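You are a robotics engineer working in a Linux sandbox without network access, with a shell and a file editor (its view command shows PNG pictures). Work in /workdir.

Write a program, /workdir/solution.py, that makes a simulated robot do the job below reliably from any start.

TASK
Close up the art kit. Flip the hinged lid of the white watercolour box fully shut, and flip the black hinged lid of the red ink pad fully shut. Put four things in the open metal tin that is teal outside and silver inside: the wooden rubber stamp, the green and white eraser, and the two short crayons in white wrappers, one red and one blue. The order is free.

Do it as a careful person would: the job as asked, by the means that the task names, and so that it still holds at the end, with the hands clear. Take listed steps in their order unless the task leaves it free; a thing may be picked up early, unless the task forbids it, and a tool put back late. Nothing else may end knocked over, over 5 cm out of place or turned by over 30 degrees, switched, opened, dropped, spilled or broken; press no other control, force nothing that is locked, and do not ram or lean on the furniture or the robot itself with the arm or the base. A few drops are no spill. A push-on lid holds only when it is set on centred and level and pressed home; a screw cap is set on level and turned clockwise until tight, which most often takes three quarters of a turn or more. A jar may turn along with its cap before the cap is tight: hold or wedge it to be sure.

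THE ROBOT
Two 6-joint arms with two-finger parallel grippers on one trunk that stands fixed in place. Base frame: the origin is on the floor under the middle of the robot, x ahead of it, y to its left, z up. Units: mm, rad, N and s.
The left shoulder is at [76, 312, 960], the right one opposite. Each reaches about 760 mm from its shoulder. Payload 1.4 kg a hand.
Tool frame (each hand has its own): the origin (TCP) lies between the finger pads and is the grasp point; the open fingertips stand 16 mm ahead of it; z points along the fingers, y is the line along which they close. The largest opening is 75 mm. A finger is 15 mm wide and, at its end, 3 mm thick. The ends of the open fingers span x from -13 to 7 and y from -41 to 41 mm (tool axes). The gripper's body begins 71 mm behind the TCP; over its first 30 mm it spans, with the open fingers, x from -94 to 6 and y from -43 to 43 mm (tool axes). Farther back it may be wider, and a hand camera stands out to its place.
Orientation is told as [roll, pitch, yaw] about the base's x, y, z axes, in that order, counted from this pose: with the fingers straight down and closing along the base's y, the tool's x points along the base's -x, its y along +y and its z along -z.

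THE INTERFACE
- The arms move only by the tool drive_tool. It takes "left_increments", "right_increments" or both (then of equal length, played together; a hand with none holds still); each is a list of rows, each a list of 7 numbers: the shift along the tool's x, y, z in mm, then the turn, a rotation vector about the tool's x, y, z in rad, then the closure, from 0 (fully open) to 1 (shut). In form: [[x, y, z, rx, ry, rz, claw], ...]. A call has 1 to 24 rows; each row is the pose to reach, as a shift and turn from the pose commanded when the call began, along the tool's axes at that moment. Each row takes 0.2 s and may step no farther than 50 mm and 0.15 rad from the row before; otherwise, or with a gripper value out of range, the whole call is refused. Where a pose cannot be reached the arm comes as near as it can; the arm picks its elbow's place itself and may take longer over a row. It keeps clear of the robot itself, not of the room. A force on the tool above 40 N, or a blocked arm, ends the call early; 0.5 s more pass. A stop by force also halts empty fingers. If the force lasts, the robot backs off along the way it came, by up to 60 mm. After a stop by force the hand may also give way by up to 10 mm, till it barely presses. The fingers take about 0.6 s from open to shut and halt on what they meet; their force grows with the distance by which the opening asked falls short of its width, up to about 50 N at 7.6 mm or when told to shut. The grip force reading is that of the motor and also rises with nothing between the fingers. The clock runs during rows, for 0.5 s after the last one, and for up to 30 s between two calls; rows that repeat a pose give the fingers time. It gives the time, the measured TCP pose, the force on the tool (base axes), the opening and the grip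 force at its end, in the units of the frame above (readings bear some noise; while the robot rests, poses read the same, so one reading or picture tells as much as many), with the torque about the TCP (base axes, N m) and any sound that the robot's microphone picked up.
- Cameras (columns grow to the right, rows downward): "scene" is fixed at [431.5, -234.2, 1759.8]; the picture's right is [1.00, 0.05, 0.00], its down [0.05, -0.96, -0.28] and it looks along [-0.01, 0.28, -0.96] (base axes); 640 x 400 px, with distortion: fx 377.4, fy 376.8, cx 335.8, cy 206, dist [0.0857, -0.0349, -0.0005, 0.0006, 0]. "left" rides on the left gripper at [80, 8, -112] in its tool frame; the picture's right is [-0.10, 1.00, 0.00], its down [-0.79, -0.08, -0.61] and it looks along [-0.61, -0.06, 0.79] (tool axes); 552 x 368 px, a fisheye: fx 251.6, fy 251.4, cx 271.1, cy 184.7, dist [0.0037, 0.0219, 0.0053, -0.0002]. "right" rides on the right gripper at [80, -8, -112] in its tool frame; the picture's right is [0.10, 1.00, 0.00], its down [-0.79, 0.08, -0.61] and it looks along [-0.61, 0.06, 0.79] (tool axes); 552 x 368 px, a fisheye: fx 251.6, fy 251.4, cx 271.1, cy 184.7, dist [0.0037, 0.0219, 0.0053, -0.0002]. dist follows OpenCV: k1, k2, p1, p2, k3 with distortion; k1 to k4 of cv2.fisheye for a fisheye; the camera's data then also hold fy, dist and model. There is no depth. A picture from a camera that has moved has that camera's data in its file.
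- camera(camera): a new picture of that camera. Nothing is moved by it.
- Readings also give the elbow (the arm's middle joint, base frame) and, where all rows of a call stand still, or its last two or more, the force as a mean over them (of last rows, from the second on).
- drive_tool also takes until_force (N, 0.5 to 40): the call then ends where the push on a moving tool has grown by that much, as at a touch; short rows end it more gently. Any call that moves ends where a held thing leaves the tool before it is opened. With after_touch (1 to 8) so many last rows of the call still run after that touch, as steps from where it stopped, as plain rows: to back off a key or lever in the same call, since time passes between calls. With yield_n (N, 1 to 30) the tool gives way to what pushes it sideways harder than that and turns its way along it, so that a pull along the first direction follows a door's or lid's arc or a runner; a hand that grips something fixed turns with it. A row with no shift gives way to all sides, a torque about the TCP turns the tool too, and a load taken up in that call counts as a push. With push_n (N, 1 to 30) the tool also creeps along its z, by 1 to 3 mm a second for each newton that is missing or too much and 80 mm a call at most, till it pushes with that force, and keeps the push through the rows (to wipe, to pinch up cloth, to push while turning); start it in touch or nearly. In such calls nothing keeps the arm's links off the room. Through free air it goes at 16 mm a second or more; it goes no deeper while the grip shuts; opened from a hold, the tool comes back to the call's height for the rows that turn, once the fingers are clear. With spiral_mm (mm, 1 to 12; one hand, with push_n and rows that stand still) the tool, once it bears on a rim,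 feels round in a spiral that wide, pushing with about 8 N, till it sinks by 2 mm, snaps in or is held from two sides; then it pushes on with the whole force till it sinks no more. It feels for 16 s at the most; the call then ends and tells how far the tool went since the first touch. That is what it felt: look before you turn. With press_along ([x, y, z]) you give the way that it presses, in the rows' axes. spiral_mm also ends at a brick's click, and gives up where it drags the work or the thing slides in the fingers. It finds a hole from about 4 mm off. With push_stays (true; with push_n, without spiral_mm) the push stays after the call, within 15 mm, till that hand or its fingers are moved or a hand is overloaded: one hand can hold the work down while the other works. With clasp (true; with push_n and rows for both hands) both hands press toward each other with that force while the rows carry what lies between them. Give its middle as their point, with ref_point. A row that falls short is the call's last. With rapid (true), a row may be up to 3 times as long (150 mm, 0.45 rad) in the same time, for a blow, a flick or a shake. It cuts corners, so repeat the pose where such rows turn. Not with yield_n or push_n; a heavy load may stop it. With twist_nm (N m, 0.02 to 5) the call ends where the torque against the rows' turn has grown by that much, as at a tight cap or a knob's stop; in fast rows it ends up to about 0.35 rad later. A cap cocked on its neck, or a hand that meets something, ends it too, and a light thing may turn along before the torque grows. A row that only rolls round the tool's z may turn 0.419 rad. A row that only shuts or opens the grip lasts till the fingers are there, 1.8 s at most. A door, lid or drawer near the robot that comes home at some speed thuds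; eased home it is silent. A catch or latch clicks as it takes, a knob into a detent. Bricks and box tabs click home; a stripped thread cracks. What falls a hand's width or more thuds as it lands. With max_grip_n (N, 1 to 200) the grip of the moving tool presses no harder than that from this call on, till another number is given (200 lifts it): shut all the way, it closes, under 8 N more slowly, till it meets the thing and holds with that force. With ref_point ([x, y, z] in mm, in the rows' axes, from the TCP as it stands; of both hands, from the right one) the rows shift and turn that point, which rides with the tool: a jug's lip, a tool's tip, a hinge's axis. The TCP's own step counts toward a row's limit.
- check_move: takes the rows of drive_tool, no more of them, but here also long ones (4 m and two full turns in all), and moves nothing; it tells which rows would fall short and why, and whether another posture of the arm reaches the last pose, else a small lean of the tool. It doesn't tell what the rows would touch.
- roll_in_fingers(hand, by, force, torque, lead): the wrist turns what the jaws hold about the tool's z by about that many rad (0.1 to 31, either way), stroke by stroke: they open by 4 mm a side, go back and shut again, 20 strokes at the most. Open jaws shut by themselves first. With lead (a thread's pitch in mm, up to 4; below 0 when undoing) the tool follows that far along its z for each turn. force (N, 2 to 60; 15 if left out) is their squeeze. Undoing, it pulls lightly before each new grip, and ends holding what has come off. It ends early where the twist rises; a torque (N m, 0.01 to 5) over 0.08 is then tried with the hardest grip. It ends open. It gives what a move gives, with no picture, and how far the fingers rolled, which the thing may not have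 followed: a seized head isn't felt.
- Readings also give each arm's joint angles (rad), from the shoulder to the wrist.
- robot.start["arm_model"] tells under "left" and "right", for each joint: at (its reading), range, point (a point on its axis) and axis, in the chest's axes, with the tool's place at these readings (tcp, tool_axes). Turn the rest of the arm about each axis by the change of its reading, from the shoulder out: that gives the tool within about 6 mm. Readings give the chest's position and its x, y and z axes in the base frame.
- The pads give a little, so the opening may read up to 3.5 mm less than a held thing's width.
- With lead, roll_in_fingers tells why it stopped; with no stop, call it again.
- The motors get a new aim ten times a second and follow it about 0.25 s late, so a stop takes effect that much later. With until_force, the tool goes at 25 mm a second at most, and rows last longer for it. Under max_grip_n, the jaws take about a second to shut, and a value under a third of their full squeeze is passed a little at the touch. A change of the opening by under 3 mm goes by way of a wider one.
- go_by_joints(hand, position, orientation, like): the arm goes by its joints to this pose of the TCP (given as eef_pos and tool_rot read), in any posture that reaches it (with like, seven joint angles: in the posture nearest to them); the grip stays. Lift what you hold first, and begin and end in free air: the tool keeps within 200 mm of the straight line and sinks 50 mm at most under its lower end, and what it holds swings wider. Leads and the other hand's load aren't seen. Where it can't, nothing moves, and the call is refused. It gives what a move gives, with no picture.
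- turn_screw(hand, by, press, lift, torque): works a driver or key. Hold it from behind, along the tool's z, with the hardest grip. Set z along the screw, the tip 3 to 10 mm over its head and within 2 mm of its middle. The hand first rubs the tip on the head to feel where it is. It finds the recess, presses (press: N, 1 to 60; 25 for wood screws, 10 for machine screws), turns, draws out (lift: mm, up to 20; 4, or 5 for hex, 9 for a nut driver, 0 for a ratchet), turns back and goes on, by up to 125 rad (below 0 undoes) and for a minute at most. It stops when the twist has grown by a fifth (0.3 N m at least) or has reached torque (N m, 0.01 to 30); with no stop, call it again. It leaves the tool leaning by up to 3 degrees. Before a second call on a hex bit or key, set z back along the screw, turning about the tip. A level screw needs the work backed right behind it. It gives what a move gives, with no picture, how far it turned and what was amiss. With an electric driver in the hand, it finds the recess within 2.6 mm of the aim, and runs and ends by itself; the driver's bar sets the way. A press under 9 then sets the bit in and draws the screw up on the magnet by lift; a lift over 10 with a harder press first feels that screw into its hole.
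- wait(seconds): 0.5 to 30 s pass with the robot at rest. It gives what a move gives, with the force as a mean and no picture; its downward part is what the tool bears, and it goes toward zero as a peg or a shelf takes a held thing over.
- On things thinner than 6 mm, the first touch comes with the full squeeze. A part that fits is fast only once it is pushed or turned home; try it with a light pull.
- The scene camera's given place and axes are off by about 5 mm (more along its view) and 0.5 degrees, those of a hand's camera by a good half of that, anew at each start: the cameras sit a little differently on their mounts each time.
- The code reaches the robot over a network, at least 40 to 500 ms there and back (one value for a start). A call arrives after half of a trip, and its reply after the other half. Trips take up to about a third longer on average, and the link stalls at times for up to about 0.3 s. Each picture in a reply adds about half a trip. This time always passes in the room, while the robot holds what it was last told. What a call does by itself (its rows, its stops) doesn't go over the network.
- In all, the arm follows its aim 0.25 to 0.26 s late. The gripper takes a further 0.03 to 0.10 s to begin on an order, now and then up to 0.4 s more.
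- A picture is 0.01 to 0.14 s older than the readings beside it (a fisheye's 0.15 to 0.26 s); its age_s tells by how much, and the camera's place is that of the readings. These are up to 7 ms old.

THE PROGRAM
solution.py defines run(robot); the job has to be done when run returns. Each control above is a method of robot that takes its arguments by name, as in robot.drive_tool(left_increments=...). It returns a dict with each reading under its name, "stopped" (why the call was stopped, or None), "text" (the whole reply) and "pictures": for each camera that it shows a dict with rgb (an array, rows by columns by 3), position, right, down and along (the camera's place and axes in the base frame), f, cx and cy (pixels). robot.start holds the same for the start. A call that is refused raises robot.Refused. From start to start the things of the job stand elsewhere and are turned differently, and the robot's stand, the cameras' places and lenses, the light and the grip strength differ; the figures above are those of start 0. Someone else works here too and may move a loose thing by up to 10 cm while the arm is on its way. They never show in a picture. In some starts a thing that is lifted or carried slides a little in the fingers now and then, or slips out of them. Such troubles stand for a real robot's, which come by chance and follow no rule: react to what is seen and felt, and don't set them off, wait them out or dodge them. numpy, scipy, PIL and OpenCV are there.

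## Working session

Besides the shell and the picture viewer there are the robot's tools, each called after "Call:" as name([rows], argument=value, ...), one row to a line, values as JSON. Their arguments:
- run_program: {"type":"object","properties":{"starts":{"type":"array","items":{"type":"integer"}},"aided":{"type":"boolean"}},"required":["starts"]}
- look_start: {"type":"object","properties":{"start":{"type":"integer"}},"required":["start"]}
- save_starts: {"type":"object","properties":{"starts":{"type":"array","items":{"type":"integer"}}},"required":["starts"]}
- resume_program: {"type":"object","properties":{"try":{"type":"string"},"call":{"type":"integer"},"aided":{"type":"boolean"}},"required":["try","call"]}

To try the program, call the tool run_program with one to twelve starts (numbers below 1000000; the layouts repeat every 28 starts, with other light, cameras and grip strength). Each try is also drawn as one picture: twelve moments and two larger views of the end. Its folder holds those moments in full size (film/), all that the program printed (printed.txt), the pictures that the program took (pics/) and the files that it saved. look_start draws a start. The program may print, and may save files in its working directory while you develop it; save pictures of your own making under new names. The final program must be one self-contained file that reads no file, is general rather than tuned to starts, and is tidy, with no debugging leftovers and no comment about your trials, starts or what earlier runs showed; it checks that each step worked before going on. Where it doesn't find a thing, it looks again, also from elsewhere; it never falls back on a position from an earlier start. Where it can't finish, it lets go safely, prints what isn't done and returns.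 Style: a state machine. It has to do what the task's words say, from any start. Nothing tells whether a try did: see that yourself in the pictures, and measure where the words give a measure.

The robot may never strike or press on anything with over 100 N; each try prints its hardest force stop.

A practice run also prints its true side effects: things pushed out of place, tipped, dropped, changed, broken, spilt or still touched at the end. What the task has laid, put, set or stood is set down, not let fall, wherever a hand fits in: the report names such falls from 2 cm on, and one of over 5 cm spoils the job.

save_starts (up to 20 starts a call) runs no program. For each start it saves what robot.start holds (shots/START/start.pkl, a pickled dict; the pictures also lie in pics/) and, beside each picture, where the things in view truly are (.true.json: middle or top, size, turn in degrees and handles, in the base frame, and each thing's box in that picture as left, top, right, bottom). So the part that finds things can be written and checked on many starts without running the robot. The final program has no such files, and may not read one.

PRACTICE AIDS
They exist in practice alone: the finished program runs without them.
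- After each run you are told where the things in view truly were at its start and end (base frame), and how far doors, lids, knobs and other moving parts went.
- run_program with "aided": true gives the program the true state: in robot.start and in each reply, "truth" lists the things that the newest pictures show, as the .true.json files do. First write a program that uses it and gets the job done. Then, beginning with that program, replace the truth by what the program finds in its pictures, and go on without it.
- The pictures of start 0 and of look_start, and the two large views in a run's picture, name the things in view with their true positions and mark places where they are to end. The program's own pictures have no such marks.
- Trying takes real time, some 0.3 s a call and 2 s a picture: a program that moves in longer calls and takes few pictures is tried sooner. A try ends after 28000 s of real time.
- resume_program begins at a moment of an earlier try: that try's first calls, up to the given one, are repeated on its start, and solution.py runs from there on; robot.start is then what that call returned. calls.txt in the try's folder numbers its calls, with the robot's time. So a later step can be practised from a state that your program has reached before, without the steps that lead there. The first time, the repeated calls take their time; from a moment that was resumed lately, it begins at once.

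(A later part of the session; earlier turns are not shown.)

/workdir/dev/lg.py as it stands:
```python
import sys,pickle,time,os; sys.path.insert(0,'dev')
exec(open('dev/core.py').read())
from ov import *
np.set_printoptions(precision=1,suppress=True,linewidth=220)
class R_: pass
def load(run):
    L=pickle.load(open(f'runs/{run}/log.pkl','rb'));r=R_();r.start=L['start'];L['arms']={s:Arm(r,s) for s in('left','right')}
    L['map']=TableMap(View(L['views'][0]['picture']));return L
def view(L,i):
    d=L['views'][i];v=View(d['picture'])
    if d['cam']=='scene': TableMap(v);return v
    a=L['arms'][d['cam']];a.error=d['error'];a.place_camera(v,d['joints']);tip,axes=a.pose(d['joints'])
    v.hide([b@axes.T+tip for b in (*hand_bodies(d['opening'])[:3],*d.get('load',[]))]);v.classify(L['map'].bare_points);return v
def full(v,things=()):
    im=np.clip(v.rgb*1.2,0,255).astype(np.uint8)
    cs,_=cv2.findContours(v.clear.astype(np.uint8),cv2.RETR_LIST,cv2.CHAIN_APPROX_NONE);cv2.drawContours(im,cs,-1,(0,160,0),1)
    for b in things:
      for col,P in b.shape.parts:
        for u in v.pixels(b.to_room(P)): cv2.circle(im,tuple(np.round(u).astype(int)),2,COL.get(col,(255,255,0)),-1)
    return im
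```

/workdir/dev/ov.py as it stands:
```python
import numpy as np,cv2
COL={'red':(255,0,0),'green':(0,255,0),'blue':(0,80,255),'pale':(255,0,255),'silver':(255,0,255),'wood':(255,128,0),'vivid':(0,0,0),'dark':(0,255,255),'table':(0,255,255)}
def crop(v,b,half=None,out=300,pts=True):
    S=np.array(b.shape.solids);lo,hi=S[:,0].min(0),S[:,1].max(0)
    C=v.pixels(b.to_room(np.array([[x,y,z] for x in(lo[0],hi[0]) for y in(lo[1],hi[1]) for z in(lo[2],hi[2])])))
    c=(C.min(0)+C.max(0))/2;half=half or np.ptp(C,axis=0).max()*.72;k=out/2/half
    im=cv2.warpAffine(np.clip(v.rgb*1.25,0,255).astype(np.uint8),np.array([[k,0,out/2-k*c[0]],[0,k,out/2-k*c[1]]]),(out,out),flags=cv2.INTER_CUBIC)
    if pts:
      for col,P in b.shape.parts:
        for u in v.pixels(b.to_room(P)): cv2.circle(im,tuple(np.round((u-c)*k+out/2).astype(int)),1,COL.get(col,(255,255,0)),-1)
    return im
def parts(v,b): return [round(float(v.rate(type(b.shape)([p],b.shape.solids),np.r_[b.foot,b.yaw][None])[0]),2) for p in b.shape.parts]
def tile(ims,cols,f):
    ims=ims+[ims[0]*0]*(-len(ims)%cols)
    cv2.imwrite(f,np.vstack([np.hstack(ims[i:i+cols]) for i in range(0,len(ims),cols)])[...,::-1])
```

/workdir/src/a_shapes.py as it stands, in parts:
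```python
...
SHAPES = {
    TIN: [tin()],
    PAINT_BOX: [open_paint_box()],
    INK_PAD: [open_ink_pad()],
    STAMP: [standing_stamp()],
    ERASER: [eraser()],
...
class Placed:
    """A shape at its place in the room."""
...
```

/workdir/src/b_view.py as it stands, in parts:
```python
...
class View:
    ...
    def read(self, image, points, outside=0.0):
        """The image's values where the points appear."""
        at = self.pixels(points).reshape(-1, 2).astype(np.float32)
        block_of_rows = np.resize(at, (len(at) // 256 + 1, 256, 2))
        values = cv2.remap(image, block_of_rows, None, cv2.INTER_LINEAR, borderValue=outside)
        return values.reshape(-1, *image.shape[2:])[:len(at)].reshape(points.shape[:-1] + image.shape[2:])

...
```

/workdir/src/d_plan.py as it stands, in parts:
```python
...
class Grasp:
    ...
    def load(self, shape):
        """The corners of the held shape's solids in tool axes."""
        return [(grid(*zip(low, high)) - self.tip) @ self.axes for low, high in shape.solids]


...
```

Call:
run_program(starts=[0,3], aided=true)

```text
start 0: the program ran to its end; ended at 285 s after 130 calls; force stops 0; side effects: none; picture: runs/009_start0/film.png
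truly, at the start (base frame, mm): paint box lid middle [579.0, 320.0, 792.0], turned to 95.0 degrees (shut 0.0, open 180.0); ink pad lid middle [580.0, -208.0, 793.0], turned to 100.1 degrees (shut 0.0, open 180.0); rubber stamp middle [401.0, 211.0, 784.0], turned -70.0 degrees; tin top [471.0, 34.0, 754.0], turned 85.0 degrees; eraser middle [587.0, -163.0, 756.0], turned 82.0 degrees; crayon middle [464.0, 340.0, 754.0], turned -74.0 degrees; crayon middle [417.0, -234.0, 754.0], turned 51.0 degrees; pencil tin middle [471.0, 34.0, 778.0], turned 85.0 degrees; box of watercolours middle [536.0, 320.0, 756.0], turned -90.0 degrees; ink pad middle [580.0, -256.0, 756.0], turned 0.0 degrees
truly, at the end (base frame, mm): paint box lid middle [538.0, 320.0, 764.0], turned to -0.0 degrees (shut 0.0, open 180.0); ink pad lid middle [583.0, -259.0, 764.0], turned to -0.0 degrees (shut 0.0, open 180.0); rubber stamp middle [435.0, 109.0, 788.0], turned -95.0 degrees; tin top [472.0, 45.0, 754.0], turned 85.0 degrees; eraser middle [475.0, 47.0, 760.0], turned 40.0 degrees; crayon middle [419.0, 12.0, 758.0], turned -50.0 degrees; crayon middle [499.0, -18.0, 758.0], turned 40.0 degrees; box of watercolours middle [538.0, 320.0, 756.0], turned -90.0 degrees
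truly, parts that move: paint box lid turns from 0 (shut) to 180 (open) degrees: 95 at the start, -0 to 95 on the way, -0 at the end; ink pad lid turns from 0 (shut) to 180 (open) degrees: 100.1 at the start, -0 to 100.1 on the way, -0 at the end; swatch book cover turns from 0 (shut) to 185 (open) degrees: -0 at the start, -0 to -0 on the way, -0 at the end
uch -2.9 short 8.1 xy [0.8 0.7] F [-8.2, -1.4, 2.1]
  fingers 0 -> 21.4 19.0 N z 748.7
[91] t=205 cpu=48 carry eraser open 21.4
  look#93 r tip [483.4  44.3 868.8] moved [ 4.6 -0.4 -0.7] [-0.5 -0.1 -0. ] servo [-0.5  2.9  1.4] (187, 0.7, True) 
    v21 tin/0 0.86 (best 0.87 stay 0.86) [477.5  43.9 750. ] 85 true-diff [2.5 7.9] -0 tilt 0
[93] t=209 cpu=50 set_down eraser open 21.4
  touch -3.3 short 7.7 xy [-1.3  2.6] F [2.9, 2.4, 4.8]
  fingers 36 -> 36.4 0.0 N z 753.5
[99] t=220 cpu=50 check_tin eraser 
  look#102 r tip [474.4  41.7 867.8] moved [-0.5  0.7 -0.2] [-0.1 -0.2 -0. ] servo [-1.3  1.8  1.2] (230, 0.7, True) 
    v22 eraser/0 0.76 (best 0.76 stay 0.76) [479.7  48.7 754. ] 398 true-diff [2.7 4.7] -2 tilt 0
[102] t=223 cpu=51 survey eraser 
    v23 tin/0 0.99 (best 0.99 stay 0.99) [477.4  46.6 750. ] 85 
    v23 eraser/0 0.82 (best 0.83 stay 0.82) [480.7  47.3 754. ] 400 true-diff [3.7 3.3] -0 tilt 0
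[105] t=229 cpu=55 choose red crayon 
[105] t=229 cpu=56 view_thing red crayon 
  look#108 r tip [ 408.9 -247.6  868.2] moved [-0.2  0.5 -0.8] [ 0.6 -0.2 -0.1] servo [ 2.8 -0.8  1. ] (298, 0.6, True) 
    v24 red crayon/0 1.00 (best 1.00 stay 1.00) [ 420.6 -229.9  750. ] 51 true-diff [3.6 4.1] 0 tilt 0
  look#110 r tip [ 421.3 -230.9  806.7] moved [1.1 0.8 0.6] [ 0.  -0.1  0. ] servo [-0.1 -1.4 -0.1] (188, 0.6, True) 
    v25 red crayon/0 1.00 (best 1.00 stay 1.00) [ 420.6 -229.5  750. ] 51 true-diff [3.6 4.5] -0 tilt 0
[110] t=245 cpu=60 grip red crayon [-10.    0.   50.9] [-0.5  0.   1.2] 36
  touch -4.1 short 6.9 xy [-0.1  0.1] F [-0.8, -1.2, 8.1]
  fingers 0 -> 6.6 43.5 N z 746.8
[117] t=259 cpu=60 carry red crayon open 6.6
  look#119 r tip [500.3 -17.6 868.6] moved [-1.2 -0.7 -0.7] [-0.6  0.3 -0. ] servo [ 0.4 -0.4  1.7] (272, 0.7, True) 
    v26 tin/0 0.81 (best 0.83 stay 0.81) [477.1  48.4 750. ] 84 true-diff [3.1 6.4] -1 tilt 0
[119] t=262 cpu=62 set_down red crayon open 6.6
  touch -3.7 short 7.3 xy [ 0.9 -0.3] F [-2.7, -2.7, 5.0]
  fingers 22 -> 21.8 0.0 N z 751.5
[125] t=274 cpu=62 check_tin red crayon 
  look#128 r tip [481.7 -30.2 879.2] moved [ 2.3 -2.4 -1.2] [ 0.  -0.7  0.4] servo [1.7 0.9 7.3] (166, 0.6, True) 
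    v27 red crayon/0 1.00 (best 1.00 stay 1.00) [501.9 -14.1 754. ] 401 true-diff [2.9 3.9] 1 tilt 18
[128] t=279 cpu=63 survey red crayon 
    v28 eraser/0 0.82 (best 0.82 stay 0.82) [479.4  50.3 754. ] 400 true-diff [4.4 3.3] 0 tilt 0
[130] t=285 cpu=66 finish red crayon 
Both lids are shut and all four things are in the tin.

start 3: the program ran to its end; ended at 67 s after 37 calls; force stops 0; side effects: none; picture: runs/009_start3/film.png
truly, at the start (base frame, mm): paint box lid middle [579.0, 270.0, 792.0], turned to 95.0 degrees (shut 0.0, open 180.0); ink pad lid middle [580.0, -258.0, 793.0], turned to 100.1 degrees (shut 0.0, open 180.0); rubber stamp middle [415.0, 174.0, 784.0], turned -33.0 degrees; tin top [502.0, -20.0, 754.0], turned 6.0 degrees; eraser middle [545.0, -238.0, 756.0], turned 17.0 degrees; crayon middle [438.0, 406.0, 754.0], turned -143.0 degrees; crayon middle [464.0, -274.0, 754.0], turned 125.0 degrees; pencil tin middle [502.0, -20.0, 778.0], turned 6.0 degrees; ink pad middle [580.0, -306.0, 756.0], turned 0.0 degrees; box of watercolours middle [536.0, 270.0, 756.0], turned -90.0 degrees; mulberry pencil middle [666.0, 28.0, 754.0], turned -91.0 degrees
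truly, at the end (base frame, mm): paint box lid middle [579.0, 270.0, 792.0], turned to 95.0 degrees (shut 0.0, open 180.0); ink pad lid middle [580.0, -258.0, 793.0], turned to 100.1 degrees (shut 0.0, open 180.0); rubber stamp middle [442.0, 19.0, 788.0], turned -62.0 degrees; tin top [502.0, -20.0, 754.0], turned 6.0 degrees; eraser middle [545.0, -238.0, 756.0], turned 17.0 degrees; crayon middle [438.0, 406.0, 754.0], turned -143.0 degrees; crayon middle [464.0, -274.0, 754.0], turned 125.0 degrees; box of watercolours middle [536.0, 270.0, 756.0], turned -90.0 degrees
truly, parts that move: paint box lid turns from 0 (shut) to 180 (open) degrees: 95 at the start, 95 to 95 on the way, 95 at the end; ink pad lid turns from 0 (shut) to 180 (open) degrees: 100.1 at the start, 100.1 to 100.1 on the way, 100.1 at the end
 8.9 3.8] [1.  0.2 0.2] servo [ 1.3  1.1 -1.9] (331, 0.3, True) 
    v3 stamp/0 0.99 (best 0.99 stay 0.99) [417.  169.8 750. ] 326 true-diff [ 2.  -4.2] -1 tilt 0
  look#7 l tip [414.7 169.3 833.4] moved [ 1.  -0.4  0.1] [ 0.  -0.1 -0. ] servo [ 0.  -0.3 -0.7] (245, 0.4, True) 
    v4 stamp/0 1.00 (best 1.00 stay 1.00) [417.2 169.7 750. ] 327 true-diff [ 2.2 -4.3] -0 tilt 0
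[7] t=21 cpu=12 grip stamp [-10.    0.   -3.3] [-2.8 -1.6 29. ] 53
  fingers 0 -> 22.6 19.7 N z 777.9
[12] t=32 cpu=12 carry stamp open 22.6
  look#14 l tip [438.6  20.2 865.8] moved [-0.1  2.  -0.4] [0.4 0.1 0.1] servo [-0.5  1.2 -1.8] (207, 0.3, True) 
    v5 tin/0 0.93 (best 0.93 stay 0.93) [502.4 -23.  750. ] 6 true-diff [ 0.4 -3. ] 0 tilt 0
[14] t=35 cpu=14 set_down stamp open 22.6
  touch -1.5 short 3.5 xy [-0.2 -0.7] F [0.8, 0.0, 4.1]
  fingers 39 -> 39.5 0.0 N z 778.4
[19] t=44 cpu=14 check_tin stamp 
  look#22 l tip [442.   11.3 864.7] moved [ 1.7 -3.7 -1.3] [ 0.4 -0.5 -0. ] servo [-1.8 -0.3 -2.1] (145, 0.4, True) 
    v6 stamp/0 0.99 (best 0.99 stay 0.99) [444.8  17.1 754. ] 298 true-diff [ 2.8 -1.9] 0 tilt 0
[22] t=49 cpu=15 survey stamp 
stamp: out of reach
[24] t=56 cpu=15 recover stamp 
[24] t=56 cpu=15 survey stamp 
stamp: out of reach
[25] t=56 cpu=15 recover stamp 
[25] t=56 cpu=15 survey stamp 
stamp: out of reach
[26] t=57 cpu=15 recover stamp 
[26] t=57 cpu=15 survey stamp 
stamp: out of reach
[27] t=58 cpu=15 recover stamp 
[27] t=58 cpu=15 survey stamp 
stamp: out of reach
[28] t=59 cpu=15 recover stamp 
[28] t=59 cpu=15 survey stamp 
stamp: out of reach
[29] t=60 cpu=15 recover stamp 
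[29] t=60 cpu=15 survey stamp 
stamp: out of reach
[30] t=61 cpu=15 recover stamp 
[30] t=61 cpu=15 survey stamp 
stamp: out of reach
[31] t=62 cpu=15 recover stamp 
[31] t=62 cpu=15 survey stamp 
stamp: out of reach
[32] t=62 cpu=15 recover stamp 
[32] t=62 cpu=15 survey stamp 
stamp: out of reach
[33] t=63 cpu=15 recover stamp 
[33] t=63 cpu=15 survey stamp 
stamp: out of reach
[34] t=64 cpu=15 recover stamp 
[34] t=64 cpu=15 survey stamp 
stamp: out of reach
[35] t=65 cpu=15 recover stamp 
[35] t=65 cpu=15 survey stamp 
stamp: out of reach
[36] t=66 cpu=15 recover stamp 
[36] t=66 cpu=15 survey stamp 
stamp: out of reach
[37] t=67 cpu=15 recover stamp 
[37] t=67 cpu=15 finish stamp 
Not done: the paint box is not shut.
Not done: the blue crayon is not in the tin.
Not done: the ink pad is not shut.
Not done: the eraser is not in the tin.
Not done: the red crayon is not in the tin.
```

```bash
cd /workdir && export OMP_NUM_THREADS=1 OPENBLAS_NUM_THREADS=1 && head -100 runs/009_start0/printed.txt | cut -c1-170; cat > dev/rp.py <<'E'
import sys,pickle,numpy as np
np.set_printoptions(precision=2,suppress=True,linewidth=200)
L=pickle.load(open(f'runs/{sys.argv[1]}/log.pkl','rb'))
for i in range(int(sys.argv[2]),int(sys.argv[3])+1):
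    k,kw,o=L['replies'][i-1];s='left' if 'left_increments' in kw or kw.get('hand')=='left' or kw.get('camera')=='left' else 'right'
    print(i,k,s,len(kw.get(s+'_increments',[])),'t',o['t'],o[s+'_eef_pos'],o[s+'_tool_rot'],'F',o[s+'_ft_force'],'q',o[s+'_joint angles'],'open',o[s+'_opening'],o['stopped'])
    if len(sys.argv)>4: print('    ',o['text'].split('\nt:')[0][:900].replace('\n',' | '))
E
python3 dev/rp.py 009_start3 21 26 t
```

```text
[0] t=0 cpu=0 survey None 
  look#3 l tip [254.9 472.  967.2] moved [ 4.2 -5.5 -2.4] [-2.9 -0.2  3.1] servo [ 0.2 -0.9  1.1] (166, 0.5, True) 
  look#3 r tip [261.8 -95.4 993.9] moved [ 7.1 -1.5 -6.5] [-2.6 -0.2 -1.2] servo [ 1.4 -1.8  1.1] (346, 0.8, True) 
    v2 tin/0 0.97 (best 0.97 stay 0.97) [474.6  38.4 750. ] 85 
    v2 stamp/0 0.95 (best 0.95 stay 0.88) [404.4 217.5 750. ] 110 true-diff [3.4 6.5] -180 tilt 0
    v2 paint box/0 0.89 (best 0.89 stay 0.89) [539.  322.7 750. ] 270 true-diff [3.  2.7] 0 tilt 0
    v2 blue crayon/0 0.92 (best 0.92 stay 0.68) [466.  347.8 750. ] 287 true-diff [2.  7.8] 1 tilt 0
    v2 ink pad/0 0.98 (best 0.98 stay 0.92) [ 584.3 -254.2  750. ] 0 
    v2 eraser/0 0.97 (best 0.97 stay 0.70) [ 590.4 -157.4  750. ] 82 true-diff [3.4 5.6] -0 tilt 0
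    v2 red crayon/0 0.97 (best 0.97 stay 0.52) [ 419.2 -230.9  750. ] 51 true-diff [2.2 3.1] -0 tilt 0
[3] t=7 cpu=6 choose stamp 
[3] t=7 cpu=7 view_thing stamp 
  look#5 l tip [385.  232.3 874.7] moved [-4.2 10.9  3.9] [ 0.7  0.4 -0.1] servo [3.5 0.6 2.9] (345, 0.5, True) 
    v3 stamp/0 0.99 (best 0.99 stay 0.99) [404.  215.1 750. ] 109 true-diff [3.  4.1] 179 tilt 0
  look#7 l tip [401.8 216.2 834.3] moved [-0.3  0.  -0.9] [ 0.1  0.  -0. ] servo [1.3 0.4 1.2] (184, 0.5, True) 
    v4 stamp/0 0.99 (best 0.99 stay 0.99) [403.7 215.  750. ] 109 true-diff [2.7 4. ] 179 tilt 0
[7] t=21 cpu=11 grip stamp [-10.    0.  -10.6] [ 1.6  2.8 29. ] 53
  fingers 0 -> 21.1 18.9 N z 777.2
[12] t=32 cpu=11 carry stamp open 21.1
  look#14 l tip [430.1 107.  867.4] moved [-0.8  1.  -0.4] [0.3 0.2 0. ] servo [-1.4  1.9 -0.2] (143, 0.6, True) 
    v5 tin/0 0.93 (best 0.93 stay 0.93) [472.3  39.3 750. ] 84 true-diff [1.3 5.3] -1 tilt 0
[14] t=35 cpu=13 set_down stamp open 21.1
  touch -1.7 short 9.3 xy [ 0.  -1.7] F [0.9, -1.4, 6.2]
  fingers 39 -> 39.1 0.0 N z 775.0
[20] t=45 cpu=13 check_tin stamp 
  look#23 l tip [434.6  95.2 865.2] moved [-1.7 -7.2 -1.9] [-0.6 -0.2 -0.4] servo [ 1.3  0.3 -1. ] (90, 0.7, True) 
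    v6 stamp/0 0.98 (best 0.98 stay 0.98) [436.8 105.1 754. ] 81 true-diff [3.8 6.1] 176 tilt 0
[23] t=51 cpu=14 survey stamp 
[26] t=58 cpu=19 choose paint box 
[26] t=58 cpu=19 view_box paint box 
  look#28 l tip [496.1 324.8 870.6] moved [-0.8  4.5  2.4] [-0.4  0.   0.3] servo [ 0.8 -2.1  0.3] (400, 0.6, True) 
    v8 paint box/0 0.96 (best 0.96 stay 0.96) [537.5 324.  750. ] 270 true-diff [1.5 4. ] 0 tilt 0
[28] t=67 cpu=21 flip_lid paint box 
    heard: thud
  touch 0.8 short 5.8 xy [1.  0.9] F [-2.2, -0.3, 4.8]
[34] t=82 cpu=21 check_lid paint box 
  look#37 l tip [495.9 322.3 867.7] moved [-0.3 -2.  -1.4] [ 0.   0.2 -0.3] servo [1.7 0.4 1.1] (472, 0.7, True) 
[37] t=84 cpu=22 survey paint box 
[40] t=90 cpu=26 choose blue crayon 
[40] t=90 cpu=26 view_thing blue crayon 
  look#43 l tip [461.4 394.3 869.2] moved [7.1 6.8 0.5] [0.4 0.1 0.3] servo [0.1 0.  0.6] (323, 0.5, True) 
    v11 blue crayon/0 1.00 (best 1.00 stay 1.00) [467.  343.5 750. ] 287 true-diff [3.  3.5] 1 tilt 0
  look#45 l tip [471.2 343.1 807. ] moved [ 0.9 -1.5  1.2] [-0.1 -0.1 -0.2] servo [ 3.4  0.6 -0.3] (215, 0.5, True) 
    v12 blue crayon/0 1.00 (best 1.00 stay 1.00) [467.1 343.7 750. ] 286 true-diff [3.1 3.7] 0 tilt 0
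[45] t=107 cpu=32 grip blue crayon [-10.    0.  -73.5] [-0.5  0.   1.2] 24
  touch 1.4 short 6.4 xy [1.9 1.7] F [1.3, -0.7, 6.1]
  fingers 0 -> 6.6 41.5 N z 752.7
[51] t=120 cpu=32 carry blue crayon open 6.6
  look#53 l tip [424.7  16.8 865.8] moved [-2.4  4.5 -1.4] [ 1.1  0.2 -0. ] servo [ 0.4 -1.  -0.8] (135, 0.5, True) 
    v13 tin/0 0.89 (best 0.89 stay 0.89) [476.9  39.5 750. ] 85 true-diff [5.9 5.5] -0 tilt 0
[53] t=124 cpu=33 set_down blue crayon open 6.6
  touch 3.6 short 8.6 xy [ 0.5 -2.7] F [2.7, -1.3, 5.4]
  fingers 22 -> 21.8 0.2 N z 758.4
[58] t=133 cpu=33 check_tin blue crayon 
  look#61 l tip [429.6  14.3 868. ] moved [ 2.5 -0.1 -0.6] [-0.4 -0.2  0. ] servo [0.3 1.3 0.8] (123, 0.4, True) 
    v14 blue crayon/0 1.00 (best 1.00 stay 1.00) [426.9  11.2 754. ] 310 true-diff [3.9 5.2] -0 tilt 18
[61] t=137 cpu=34 survey blue crayon 
    v15 tin/0 0.99 (best 0.99 stay 0.99) [479.2  41.4 750. ] 85 
[64] t=144 cpu=38 choose ink pad 
[64] t=144 cpu=38 view_box ink pad 
  look#66 r tip [ 542.  -139.4  873.9] moved [2.3 6.8 4.2] [0.9 0.8 0.6] servo [-0.7 -1.6  1.7] (315, 0.6, True) 
    v16 ink pad/0 0.89 (best 0.89 stay 0.89) [ 584.2 -253.4  750. ] 1 true-diff [4.2 2.6] 1 tilt 0
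[66] t=152 cpu=41 flip_lid ink pad 
    heard: thud
  touch -3.8 short 7.2 xy [2.2 0.5] F [3.7, 1.1, 4.2]
[73] t=167 cpu=41 check_lid ink pad 
  look#76 r tip [ 540.8 -253.1  865.5] moved [ 0.4  1.2 -1.8] [ 0.3  0.4 -0. ] servo [-0.9 -0.4 -0.7] (370, 0.6, True) 
[76] t=170 cpu=42 survey ink pad 
[79] t=176 cpu=44 choose eraser 
[79] t=176 cpu=45 view_thing eraser 
  look#82 r tip [ 578.9 -200.6  868.6] moved [-4.2 -1.3  0.2] [-0.5  0.3  0.1] servo [-0.8  0.5  0.6] (313, 0.7, True) 
    v19 eraser/0 0.98 (best 0.98 stay 0.98) [ 590.4 -159.2  750. ] 82 true-diff [3.4 3.8] -0 tilt 0
  look#84 r tip [ 591.4 -158.1  808.2] moved [0.6 1.4 1.1] [ 0.2 -0.1 -0.1] servo [ 0.8 -0.6 -0.2] (219, 0.7, True) 
    v20 eraser/0 1.00 (best 1.00 stay 1.00) [ 590.  -159.4  750. ] 82 true-diff [3.  3.6] -0 tilt 0
[84] t=192 cpu=48 grip eraser [-20.   0.  82.] [0.4 0.  2.4] 50
  touch -2.9 short 8.1 xy [0.8 0.7] F [-8.2, -1.4, 2.1]
  fingers 0 -> 21.4 19.0 N z 748.7
[91] t=205 cpu=48 carry eraser open 21.4
  look#93 r tip [483.4  44.3 868.8] moved [ 4.6 -0.4 -0.7] [-0.5 -0.1 -0. ] servo [-0.5  2.9  1.4] (187, 0.7, True) 
    v21 tin/0 0.86 (best 0.87 stay 0.86) [477.5  43.9 750. ] 85 true-diff [2.5 7.9] -0 tilt 0
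[93] t=209 cpu=50 set_down eraser open 21.4
  touch -3.3 short 7.7 xy [-1.3  2.6] F [2.9, 2.4, 4.8]
  fingers 36 -> 36.4 0.0 N z 753.5
[99] t=220 cpu=50 check_tin eraser 
  look#102 r tip [474.4  41.7 867.8] moved [-0.5  0.7 -0.2] [-0.1 -0.2 -0. ] servo [-1.3  1.8  1.2] (230, 0.7, True) 
    v22 eraser/0 0.76 (best 0.76 stay 0.76) [479.7  48.7 754. ] 398 true-diff [2.7 4.7] -2 tilt 0
[102] t=223 cpu=51 survey eraser 
    v23 tin/0 0.99 (best 0.99 stay 0.99) [477.4  46.6 750. ] 85 
    v23 eraser/0 0.82 (best 0.83 stay 0.82) [480.7  47.3 754. ] 400 true-diff [3.7 3.3] -0 tilt 0
[105] t=229 cpu=55 choose red crayon 
[105] t=229 cpu=56 view_thing red crayon 
  look#108 r tip [ 408.9 -247.6  868.2] moved [-0.2  0.5 -0.8] [ 0.6 -0.2 -0.1] servo [ 2.8 -0.8  1. ] (298, 0.6, True) 
    v24 red crayon/0 1.00 (best 1.00 stay 1.00) [ 420.6 -229.9  750. ] 51 true-diff [3.6 4.1] 0 tilt 0
  look#110 r tip [ 421.3 -230.9  806.7] moved [1.1 0.8 0.6] [ 0.  -0.1  0. ] servo [-0.1 -1.4 -0.1] (188, 0.6, True) 
    v25 red crayon/0 1.00 (best 1.00 stay 1.00) [ 420.6 -229.5  750. ] 51 true-diff [3.6 4.5] -0 tilt 0
[110] t=245 cpu=60 grip red crayon [-10.    0.   50.9] [-0.5  0.   1.2] 36
  touch -4.1 short 6.9 xy [-0.1  0.1] F [-0.8, -1.2, 8.1]
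  fingers 0 -> 6.6 43.5 N z 746.8
[117] t=259 cpu=60 carry red crayon open 6.6
  look#119 r tip [500.3 -17.6 868.6] moved [-1.2 -0.7 -0.7] [-0.6  0.3 -0. ] servo [ 0.4 -0.4  1.7] (272, 0.7, True) 
21 drive_tool left 19 t 49.2 [432.4, 8.8, 888.3] [0.042, -0.023, -2.409] F [5.5, -4.0, -0.2] q [0.747, 0.782, 0.0, 1.101, 1.218, 1.545, -1.66] open 75.0 None
     t: 49.2 | left_eef_pos: [432.4, 8.8, 888.3] | left_tool_rot: [0.042, -0.023, -2.409] | left_ft_force: [5.5, -4.0, -0.2] | left_ft_torque: [-0.04, 0.03, 0.03] | left_opening: 75.0 | left_grip_force: 0.0 | left_joint angles: [0.747, 0.782, 0.0, 1.101, 1.218, 1.545, -1.66] | left_elbow: [211.0, 159.9, 1147.0] | right_eef_pos: [198.8, -479.9, 1000.9] | right_tool_rot: [0.0, -0.168, -0.866] | right_ft_force: [-1.3, 0.8, -0.7] | right_ft_torque: [-0.05, 0.04, -0.04] | right_opening: 75.0 | right_grip_force: 0.1 | right_joint angles: [-0.911, -0.154, 0.0, 1.869, 1.258, 1.564, -0.044] | right_elbow: [46.9, -283.9, 1220.9] | left joints allow a turn about the tool's z of: [0.349, -3.84] | chest position: [0.1, -0.0, 960.0] | chest axes: [[1.0, 0.0, 0.0], [0.0, 1.0, 0.0], [0.0, 0.0, 1.0]]Traceback (most recent call last):
  File "/workdir/dev/rp.py", line 6, in <module>
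    print(i,k,s,len(kw.get(s+'_increments',[])),'t',o['t'],o[s+'_eef_pos'],o[s+'_tool_rot'],'F',o[s+'_ft_force'],'q',o[s+'_joint angles'],'open',o[s+'_opening'],o['stopped'])
                                                    ~^^^^^
KeyError: 't'
```

```bash
cd /workdir && export OMP_NUM_THREADS=1 OPENBLAS_NUM_THREADS=1 && python3 - <<'E'
s=open('dev/rp.py').read()
s=s.replace("    print(i,k,s","    if k=='camera': print(i,k,s);continue\n    print(i,k,s").replace("o['text'].split('\\nt:')[0][:900].replace('\\n',' | ')","[l for l in o['text'].split('\\n') if not l.startswith(('left_','right_','chest','t:'))]")
open('dev/rp.py','w').write(s)
E
python3 dev/rp.py 009_start3 21 26 t; python3 dev/rp.py 009_start0 14 24;  python3 dev/rp.py 009_start0 53 63; python3 dev/rp.py 009_start0 93 103;python3 dev/rp.py 009_start0 119 129
```

```text
21 drive_tool left 19 t 49.2 [432.4, 8.8, 888.3] [0.042, -0.023, -2.409] F [5.5, -4.0, -0.2] q [0.747, 0.782, 0.0, 1.101, 1.218, 1.545, -1.66] open 75.0 None
     ["left joints allow a turn about the tool's z of: [0.349, -3.84]"]
22 camera left
23 drive_tool left 2 t 51.7 [432.6, 9.6, 889.2] [0.042, -0.024, -2.41] F [2.3, -1.4, -1.3] q [0.745, 0.78, 0.0, 1.1, 1.222, 1.543, -1.665] open 75.0 None
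     ["left joints allow a turn about the tool's z of: [0.349, -1.396]"]
24 drive_tool left 20 t 55.7 [236.0, 344.7, 922.5] [-1.365, 0.005, 2.941] F [0.0, -1.7, 1.3] q [0.813, 0.335, 0.0, 2.601, 1.426, 2.501, -1.85] open 75.0 None
     ["left hand out of reach, approached as far as the arm can: row 17 (row 17: the arm would meet the robot's body; short by 11.0 mm and 0.052 rad)", "left joints allow a turn about the tool's z of: [0.175, 0.0]"]
25 drive_tool left 7 t 56.5 [236.0, 344.8, 922.5] [-1.365, 0.005, 2.941] F [-0.7, -0.5, 1.0] q [0.812, 0.335, 0.0, 2.601, 1.426, 2.501, -1.85] open 75.0 None
     ["left hand out of reach, approached as far as the arm can: row 1 (row 1: the arm would meet the robot's body; short by 18.0 mm and 0.105 rad)", "left joints allow a turn about the tool's z of: [0.175, 0.0]"]
26 drive_tool left 7 t 57.4 [236.0, 344.8, 922.5] [-1.365, 0.005, 2.941] F [-0.9, -0.3, 2.0] q [0.812, 0.335, 0.0, 2.601, 1.426, 2.501, -1.85] open 75.0 None
     ["left hand out of reach, approached as far as the arm can: row 1 (row 1: the arm would meet the robot's body; short by 17.0 mm and 0.105 rad)", "left joints allow a turn about the tool's z of: [0.175, 0.0]"]
14 camera left
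15 drive_tool left 5 t 38.0 [430.1, 88.9, 837.7] [0.035, -0.211, -0.663] F [-5.1, 3.8, 0.4] q [0.534, 0.656, 0.0, 1.508, 0.763, 1.578, -0.126] open 21.1 None
16 drive_tool left 3 t 39.3 [431.2, 87.1, 810.7] [0.035, -0.215, -0.665] F [0.0, 0.0, 1.4] q [0.536, 0.702, 0.0, 1.546, 0.675, 1.578, -0.124] open 21.1 None
17 drive_tool left 4 t 40.8 [430.3, 87.5, 796.3] [0.035, -0.215, -0.665] F [1.9, -0.5, 4.1] q [0.536, 0.723, 0.0, 1.574, 0.628, 1.578, -0.124] open 21.1 None
18 drive_tool left 2 t 41.9 [430.3, 87.0, 795.8] [0.035, -0.216, -0.665] F [0.9, -1.4, 6.2] q [0.538, 0.723, 0.0, 1.574, 0.625, 1.578, -0.124] open 21.1 None
19 drive_tool left 2 t 43.2 [432.2, 85.9, 789.0] [0.037, -0.22, -0.665] F [1.4, -1.3, 3.4] q [0.538, 0.738, 0.0, 1.576, 0.602, 1.58, -0.124] open 39.1 None
20 drive_tool left 5 t 44.9 [430.4, 87.5, 824.7] [0.033, -0.211, -0.669] F [-0.5, -0.1, -1.7] q [0.536, 0.677, 0.0, 1.527, 0.723, 1.576, -0.129] open 39.1 None
21 drive_tool left 3 t 46.2 [431.0, 86.9, 873.8] [0.033, -0.215, -0.67] F [0.7, -1.3, -1.8] q [0.536, 0.62, 0.0, 1.421, 0.885, 1.576, -0.131] open 39.1 None
22 drive_tool left 20 t 51.0 [434.5, 86.7, 880.9] [-0.04, -0.028, 1.267] F [7.6, -4.0, 0.5] q [0.429, 0.6, 0.0, 1.431, 1.073, 1.602, 1.695] open 75.0 None
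23 camera left
24 drive_tool left 2 t 53.6 [434.7, 86.2, 883.8] [-0.044, -0.026, 1.267] F [3.5, -1.9, -0.5] q [0.429, 0.595, 0.0, 1.431, 1.075, 1.602, 1.696] open 75.0 None
53 camera left
54 drive_tool left 7 t 127.7 [421.3, -7.2, 810.6] [0.035, -0.22, -0.916] F [1.0, 0.0, 1.3] q [0.719, 0.874, 0.0, 1.239, 0.806, 1.562, -0.192] open 6.6 None
55 drive_tool left 3 t 129.0 [423.2, -7.8, 783.0] [0.035, -0.22, -0.914] F [-2.3, 0.1, 0.6] q [0.717, 0.922, 0.0, 1.264, 0.733, 1.562, -0.192] open 6.6 None
56 drive_tool left 4 t 130.5 [422.2, -8.6, 774.7] [0.034, -0.222, -0.916] F [2.7, -1.3, 5.4] q [0.721, 0.934, 0.0, 1.276, 0.707, 1.564, -0.19] open 6.6 None
57 drive_tool left 2 t 131.6 [421.8, -9.8, 774.6] [0.033, -0.224, -0.918] F [2.5, -3.2, 5.0] q [0.723, 0.934, 0.0, 1.278, 0.705, 1.56, -0.19] open 21.8 None
58 drive_tool left 5 t 133.3 [420.4, -7.4, 808.2] [0.031, -0.218, -0.916] F [2.3, -2.3, -2.3] q [0.719, 0.876, 0.0, 1.243, 0.801, 1.56, -0.192] open 21.8 None
59 drive_tool left 4 t 134.8 [419.0, -5.4, 872.2] [0.032, -0.218, -0.918] F [0.3, 0.0, -2.0] q [0.719, 0.803, 0.0, 1.115, 1.002, 1.559, -0.194] open 21.8 None
60 drive_tool left 5 t 136.6 [422.8, -7.3, 884.8] [0.061, -0.054, -1.309] F [-5.6, 6.2, -1.2] q [0.759, 1.002, 0.0, 0.714, 1.349, 1.595, -0.548] open 75.0 None
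61 camera left
62 drive_tool left 2 t 139.2 [422.5, -7.5, 886.4] [0.061, -0.053, -1.309] F [-8.9, 7.8, -2.1] q [0.761, 1.007, 0.0, 0.696, 1.361, 1.595, -0.548] open 75.0 None
63 drive_tool left 19 t 143.8 [192.5, 475.2, 1003.1] [0.037, -0.203, 0.82] F [-2.0, -2.1, -2.5] q [-0.892, -0.216, 0.0, 1.911, 1.243, 1.592, -0.072] open 75.0 None
93 camera right
94 drive_tool right 7 t 212.7 [469.3, 41.5, 818.3] [0.017, -0.395, 0.717] F [0.0, -0.1, 2.1] q [0.688, 0.955, 0.0, 1.079, 0.716, 1.541, -0.028] open 21.4 None
95 drive_tool right 3 t 214.0 [470.3, 42.0, 793.0] [0.017, -0.396, 0.717] F [0.1, 0.0, 1.7] q [0.688, 0.991, 0.0, 1.114, 0.644, 1.541, -0.028] open 21.4 None
96 drive_tool right 4 t 215.5 [470.4, 42.0, 775.9] [0.017, -0.395, 0.717] F [0.0, 0.3, 1.5] q [0.688, 1.018, 0.0, 1.133, 0.597, 1.541, -0.028] open 21.4 None
97 drive_tool right 2 t 216.6 [470.5, 42.2, 775.4] [0.017, -0.396, 0.717] F [2.9, 2.4, 4.8] q [0.688, 1.018, 0.0, 1.134, 0.593, 1.541, -0.028] open 21.4 None
98 drive_tool right 2 t 217.9 [472.5, 43.4, 775.9] [0.016, -0.41, 0.718] F [4.0, 2.4, 3.9] q [0.688, 1.014, 0.0, 1.143, 0.574, 1.543, -0.026] open 36.4 None
99 drive_tool right 5 t 219.6 [471.2, 40.7, 811.0] [0.019, -0.401, 0.717] F [-0.3, 1.7, -0.8] q [0.684, 0.962, 0.0, 1.096, 0.684, 1.539, -0.03] open 36.4 None
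100 drive_tool right 4 t 221.2 [470.2, 41.2, 879.9] [0.019, -0.4, 0.719] F [-0.2, -1.1, -2.1] q [0.686, 0.911, 0.0, 0.913, 0.918, 1.539, -0.03] open 36.4 None
101 drive_tool right 4 t 222.7 [467.1, 38.7, 889.8] [0.025, -0.33, 0.705] F [-5.7, -5.2, -1.4] q [0.686, 1.005, 0.0, 0.686, 1.121, 1.541, -0.017] open 75.0 None
102 camera right
103 drive_tool right 2 t 225.1 [467.3, 38.5, 888.1] [0.021, -0.328, 0.702] F [4.5, 2.8, 1.5] q [0.686, 1.007, 0.0, 0.689, 1.117, 1.546, -0.014] open 75.0 None
119 camera right
120 drive_tool right 7 t 266.2 [498.3, -18.6, 820.1] [0.012, -0.239, 0.719] F [0.5, -0.1, 0.4] q [0.567, 1.101, 0.0, 0.77, 1.035, 1.524, -0.147] open 6.6 None
121 drive_tool right 3 t 267.5 [498.3, -18.9, 789.7] [0.016, -0.225, 0.717] F [2.6, 2.1, 1.4] q [0.567, 1.147, 0.0, 0.801, 0.972, 1.522, -0.147] open 6.6 None
122 drive_tool right 5 t 269.2 [498.3, -17.9, 773.3] [0.014, -0.227, 0.719] F [-0.6, 0.0, 2.0] q [0.569, 1.166, 0.0, 0.831, 0.922, 1.522, -0.147] open 6.6 None
123 drive_tool right 3 t 270.5 [498.5, -18.2, 772.8] [0.014, -0.227, 0.717] F [-2.7, -2.7, 5.0] q [0.567, 1.166, 0.0, 0.833, 0.92, 1.522, -0.147] open 6.6 None
124 drive_tool right 2 t 271.8 [500.6, -18.7, 772.8] [0.009, -0.236, 0.719] F [5.5, 3.7, 4.6] q [0.565, 1.162, 0.0, 0.841, 0.906, 1.525, -0.148] open 21.8 None
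125 drive_tool right 5 t 273.6 [498.9, -19.9, 808.0] [0.012, -0.227, 0.719] F [-1.1, -0.4, -2.8] q [0.565, 1.127, 0.0, 0.766, 1.025, 1.525, -0.148] open 21.8 None
126 drive_tool right 4 t 275.1 [495.8, -20.3, 876.1] [0.009, -0.269, 0.721] F [-4.3, -2.4, -3.0] q [0.567, 1.025, 0.0, 0.696, 1.155, 1.522, -0.148] open 21.8 None
127 drive_tool right 18 t 279.4 [474.1, -27.8, 901.8] [0.037, -0.065, -0.948] F [8.8, 5.3, 2.3] q [0.513, 0.979, 0.0, 0.682, 1.435, 1.63, 1.457] open 75.0 None
128 camera right
129 drive_tool right 17 t 284.7 [196.7, -487.9, 1004.6] [0.028, -0.204, -0.855] F [0.8, -0.3, -0.6] q [-0.958, -0.166, 0.0, 1.864, 1.243, 1.522, -0.101] open 75.0 None
```

```bash
cd /workdir && export OMP_NUM_THREADS=1 OPENBLAS_NUM_THREADS=1 && cat > dev/vf.py <<'E'
# vf.py run view-indices... : full views with the finds drawn, and crops
from lg import *
L=load(sys.argv[1]);ims=[]
for i in map(int,sys.argv[2:]):
    v=view(L,i);F=[Placed(SHAPES[n][k],f,y,s) for (j,n,k,f,y,s) in L['finds'] if j==i]
    d=L['views'][i];print(i,d['state'],d['name'],[(round(b.score,2),parts(v,b)) for b in F])
    im=cv2.resize(full(v),(552,368))
    c=crop(v,F[-1],out=368) if F else np.zeros((368,368,3),np.uint8)
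    ims.append(np.hstack([im,c]))
tile(ims,2,'dev/m1.png')
E
python3 dev/vf.py 009_start0 6 14 16 22 26 27
```

```text
Traceback (most recent call last):
  File "/workdir/dev/vf.py", line 6, in <module>
    d=L['views'][i];print(i,d['state'],d['name'],[(round(b.score,2),parts(v,b)) for b in F])
                                                                    ~~~~~^^^^^
  File "/workdir/dev/ov.py", line 12, in parts
    def parts(v,b): return [round(float(v.rate(type(b.shape)([p],b.shape.solids),np.r_[b.foot,b.yaw][None])[0]),2) for p in b.shape.parts]
                                        ~~~~~~^^^^^^^^^^^^^^^^^^^^^^^^^^^^^^^^^^^^^^^^^^^^^^^^^^^^^^^^^^^^^
  File "<string>", line 318, in rate
ZeroDivisionError: division by zero
```

View /workdir/dev/m1.png

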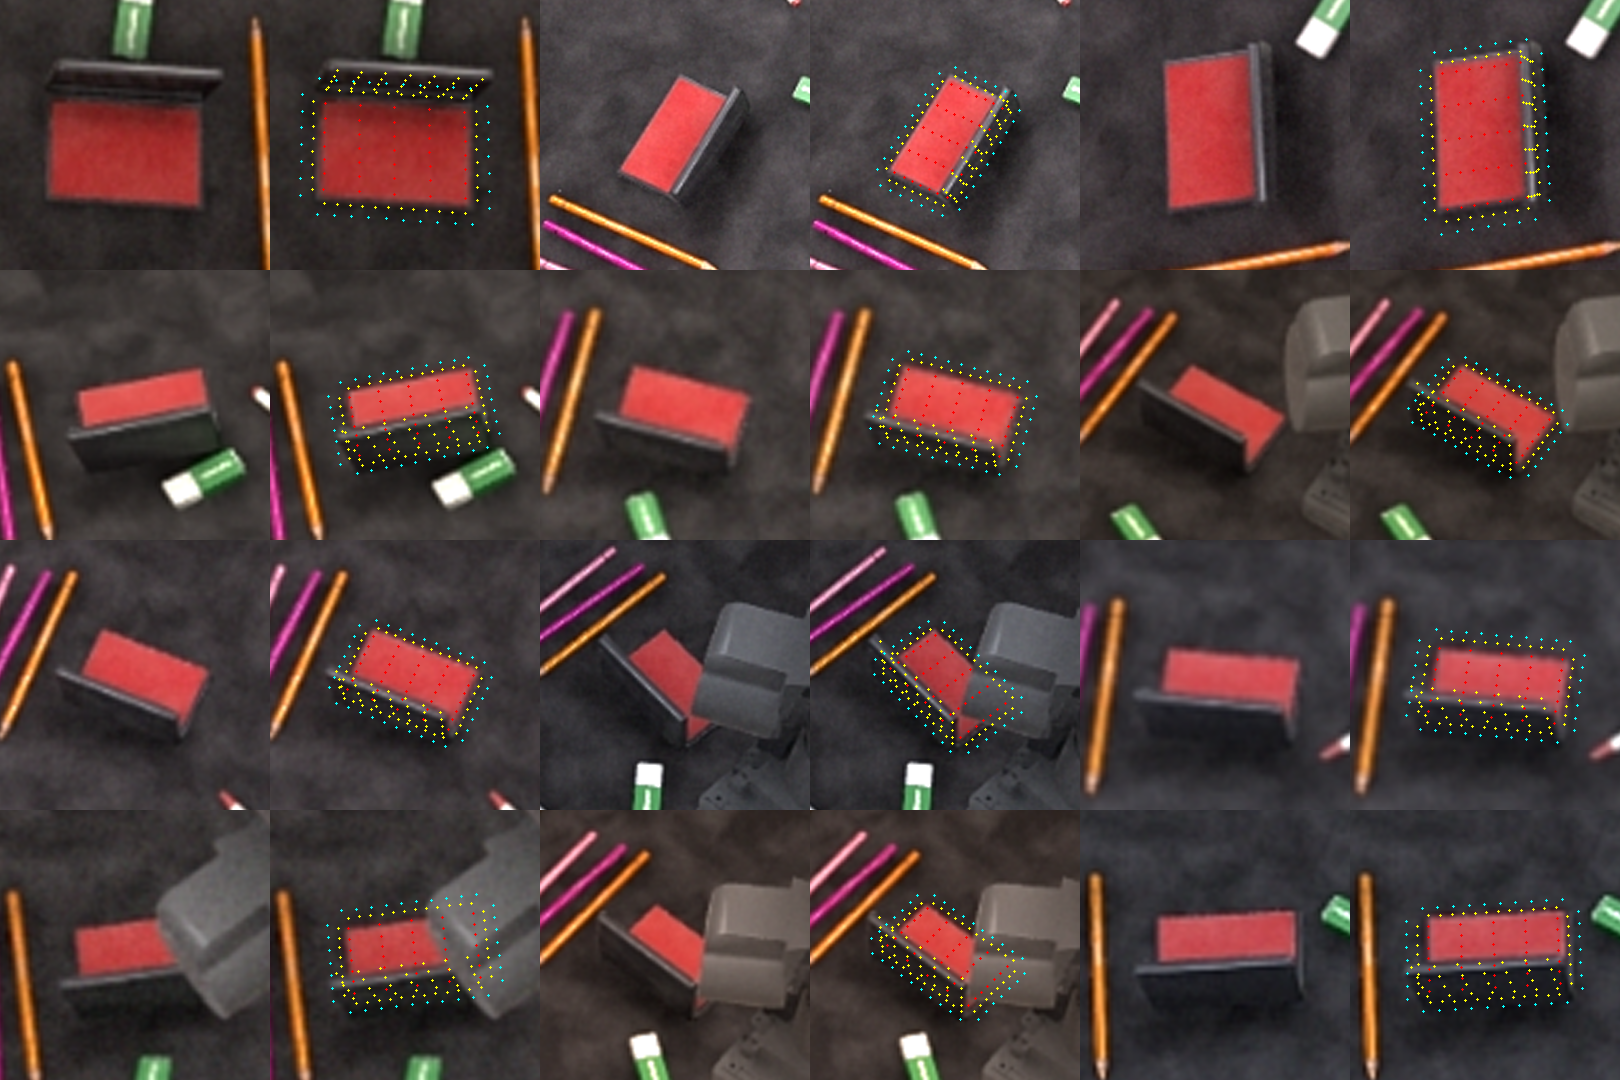

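```bash
cd /workdir && export OMP_NUM_THREADS=1 OPENBLAS_NUM_THREADS=1 && sed -i 's/for p in b.shape.parts\]$/for p in b.shape.parts_at(b.foot[2])]/' dev/ov.py && python3 dev/vf.py 009_start0 6 14 16 22 26 27
```

```text
6 check_tin stamp [(np.float64(0.98), [1.0, 0.93, 0.99, 0.99])]
14 check_tin blue crayon [(np.float64(1.0), [1.0, 1.0, 1.0, 1.0])]
16 view_box ink pad [(np.float64(0.89), [1.0, 1.0, 0.62, 1.0])]
22 check_tin eraser [(np.float64(0.76), [0.42, 1.0, 1.0])]
26 carry red crayon [(np.float64(0.81), [0.62, 0.73, 0.9, 0.85, 0.84, 0.84])]
27 check_tin red crayon [(np.float64(1.0), [1.0, 1.0, 0.98, 1.0])]
```

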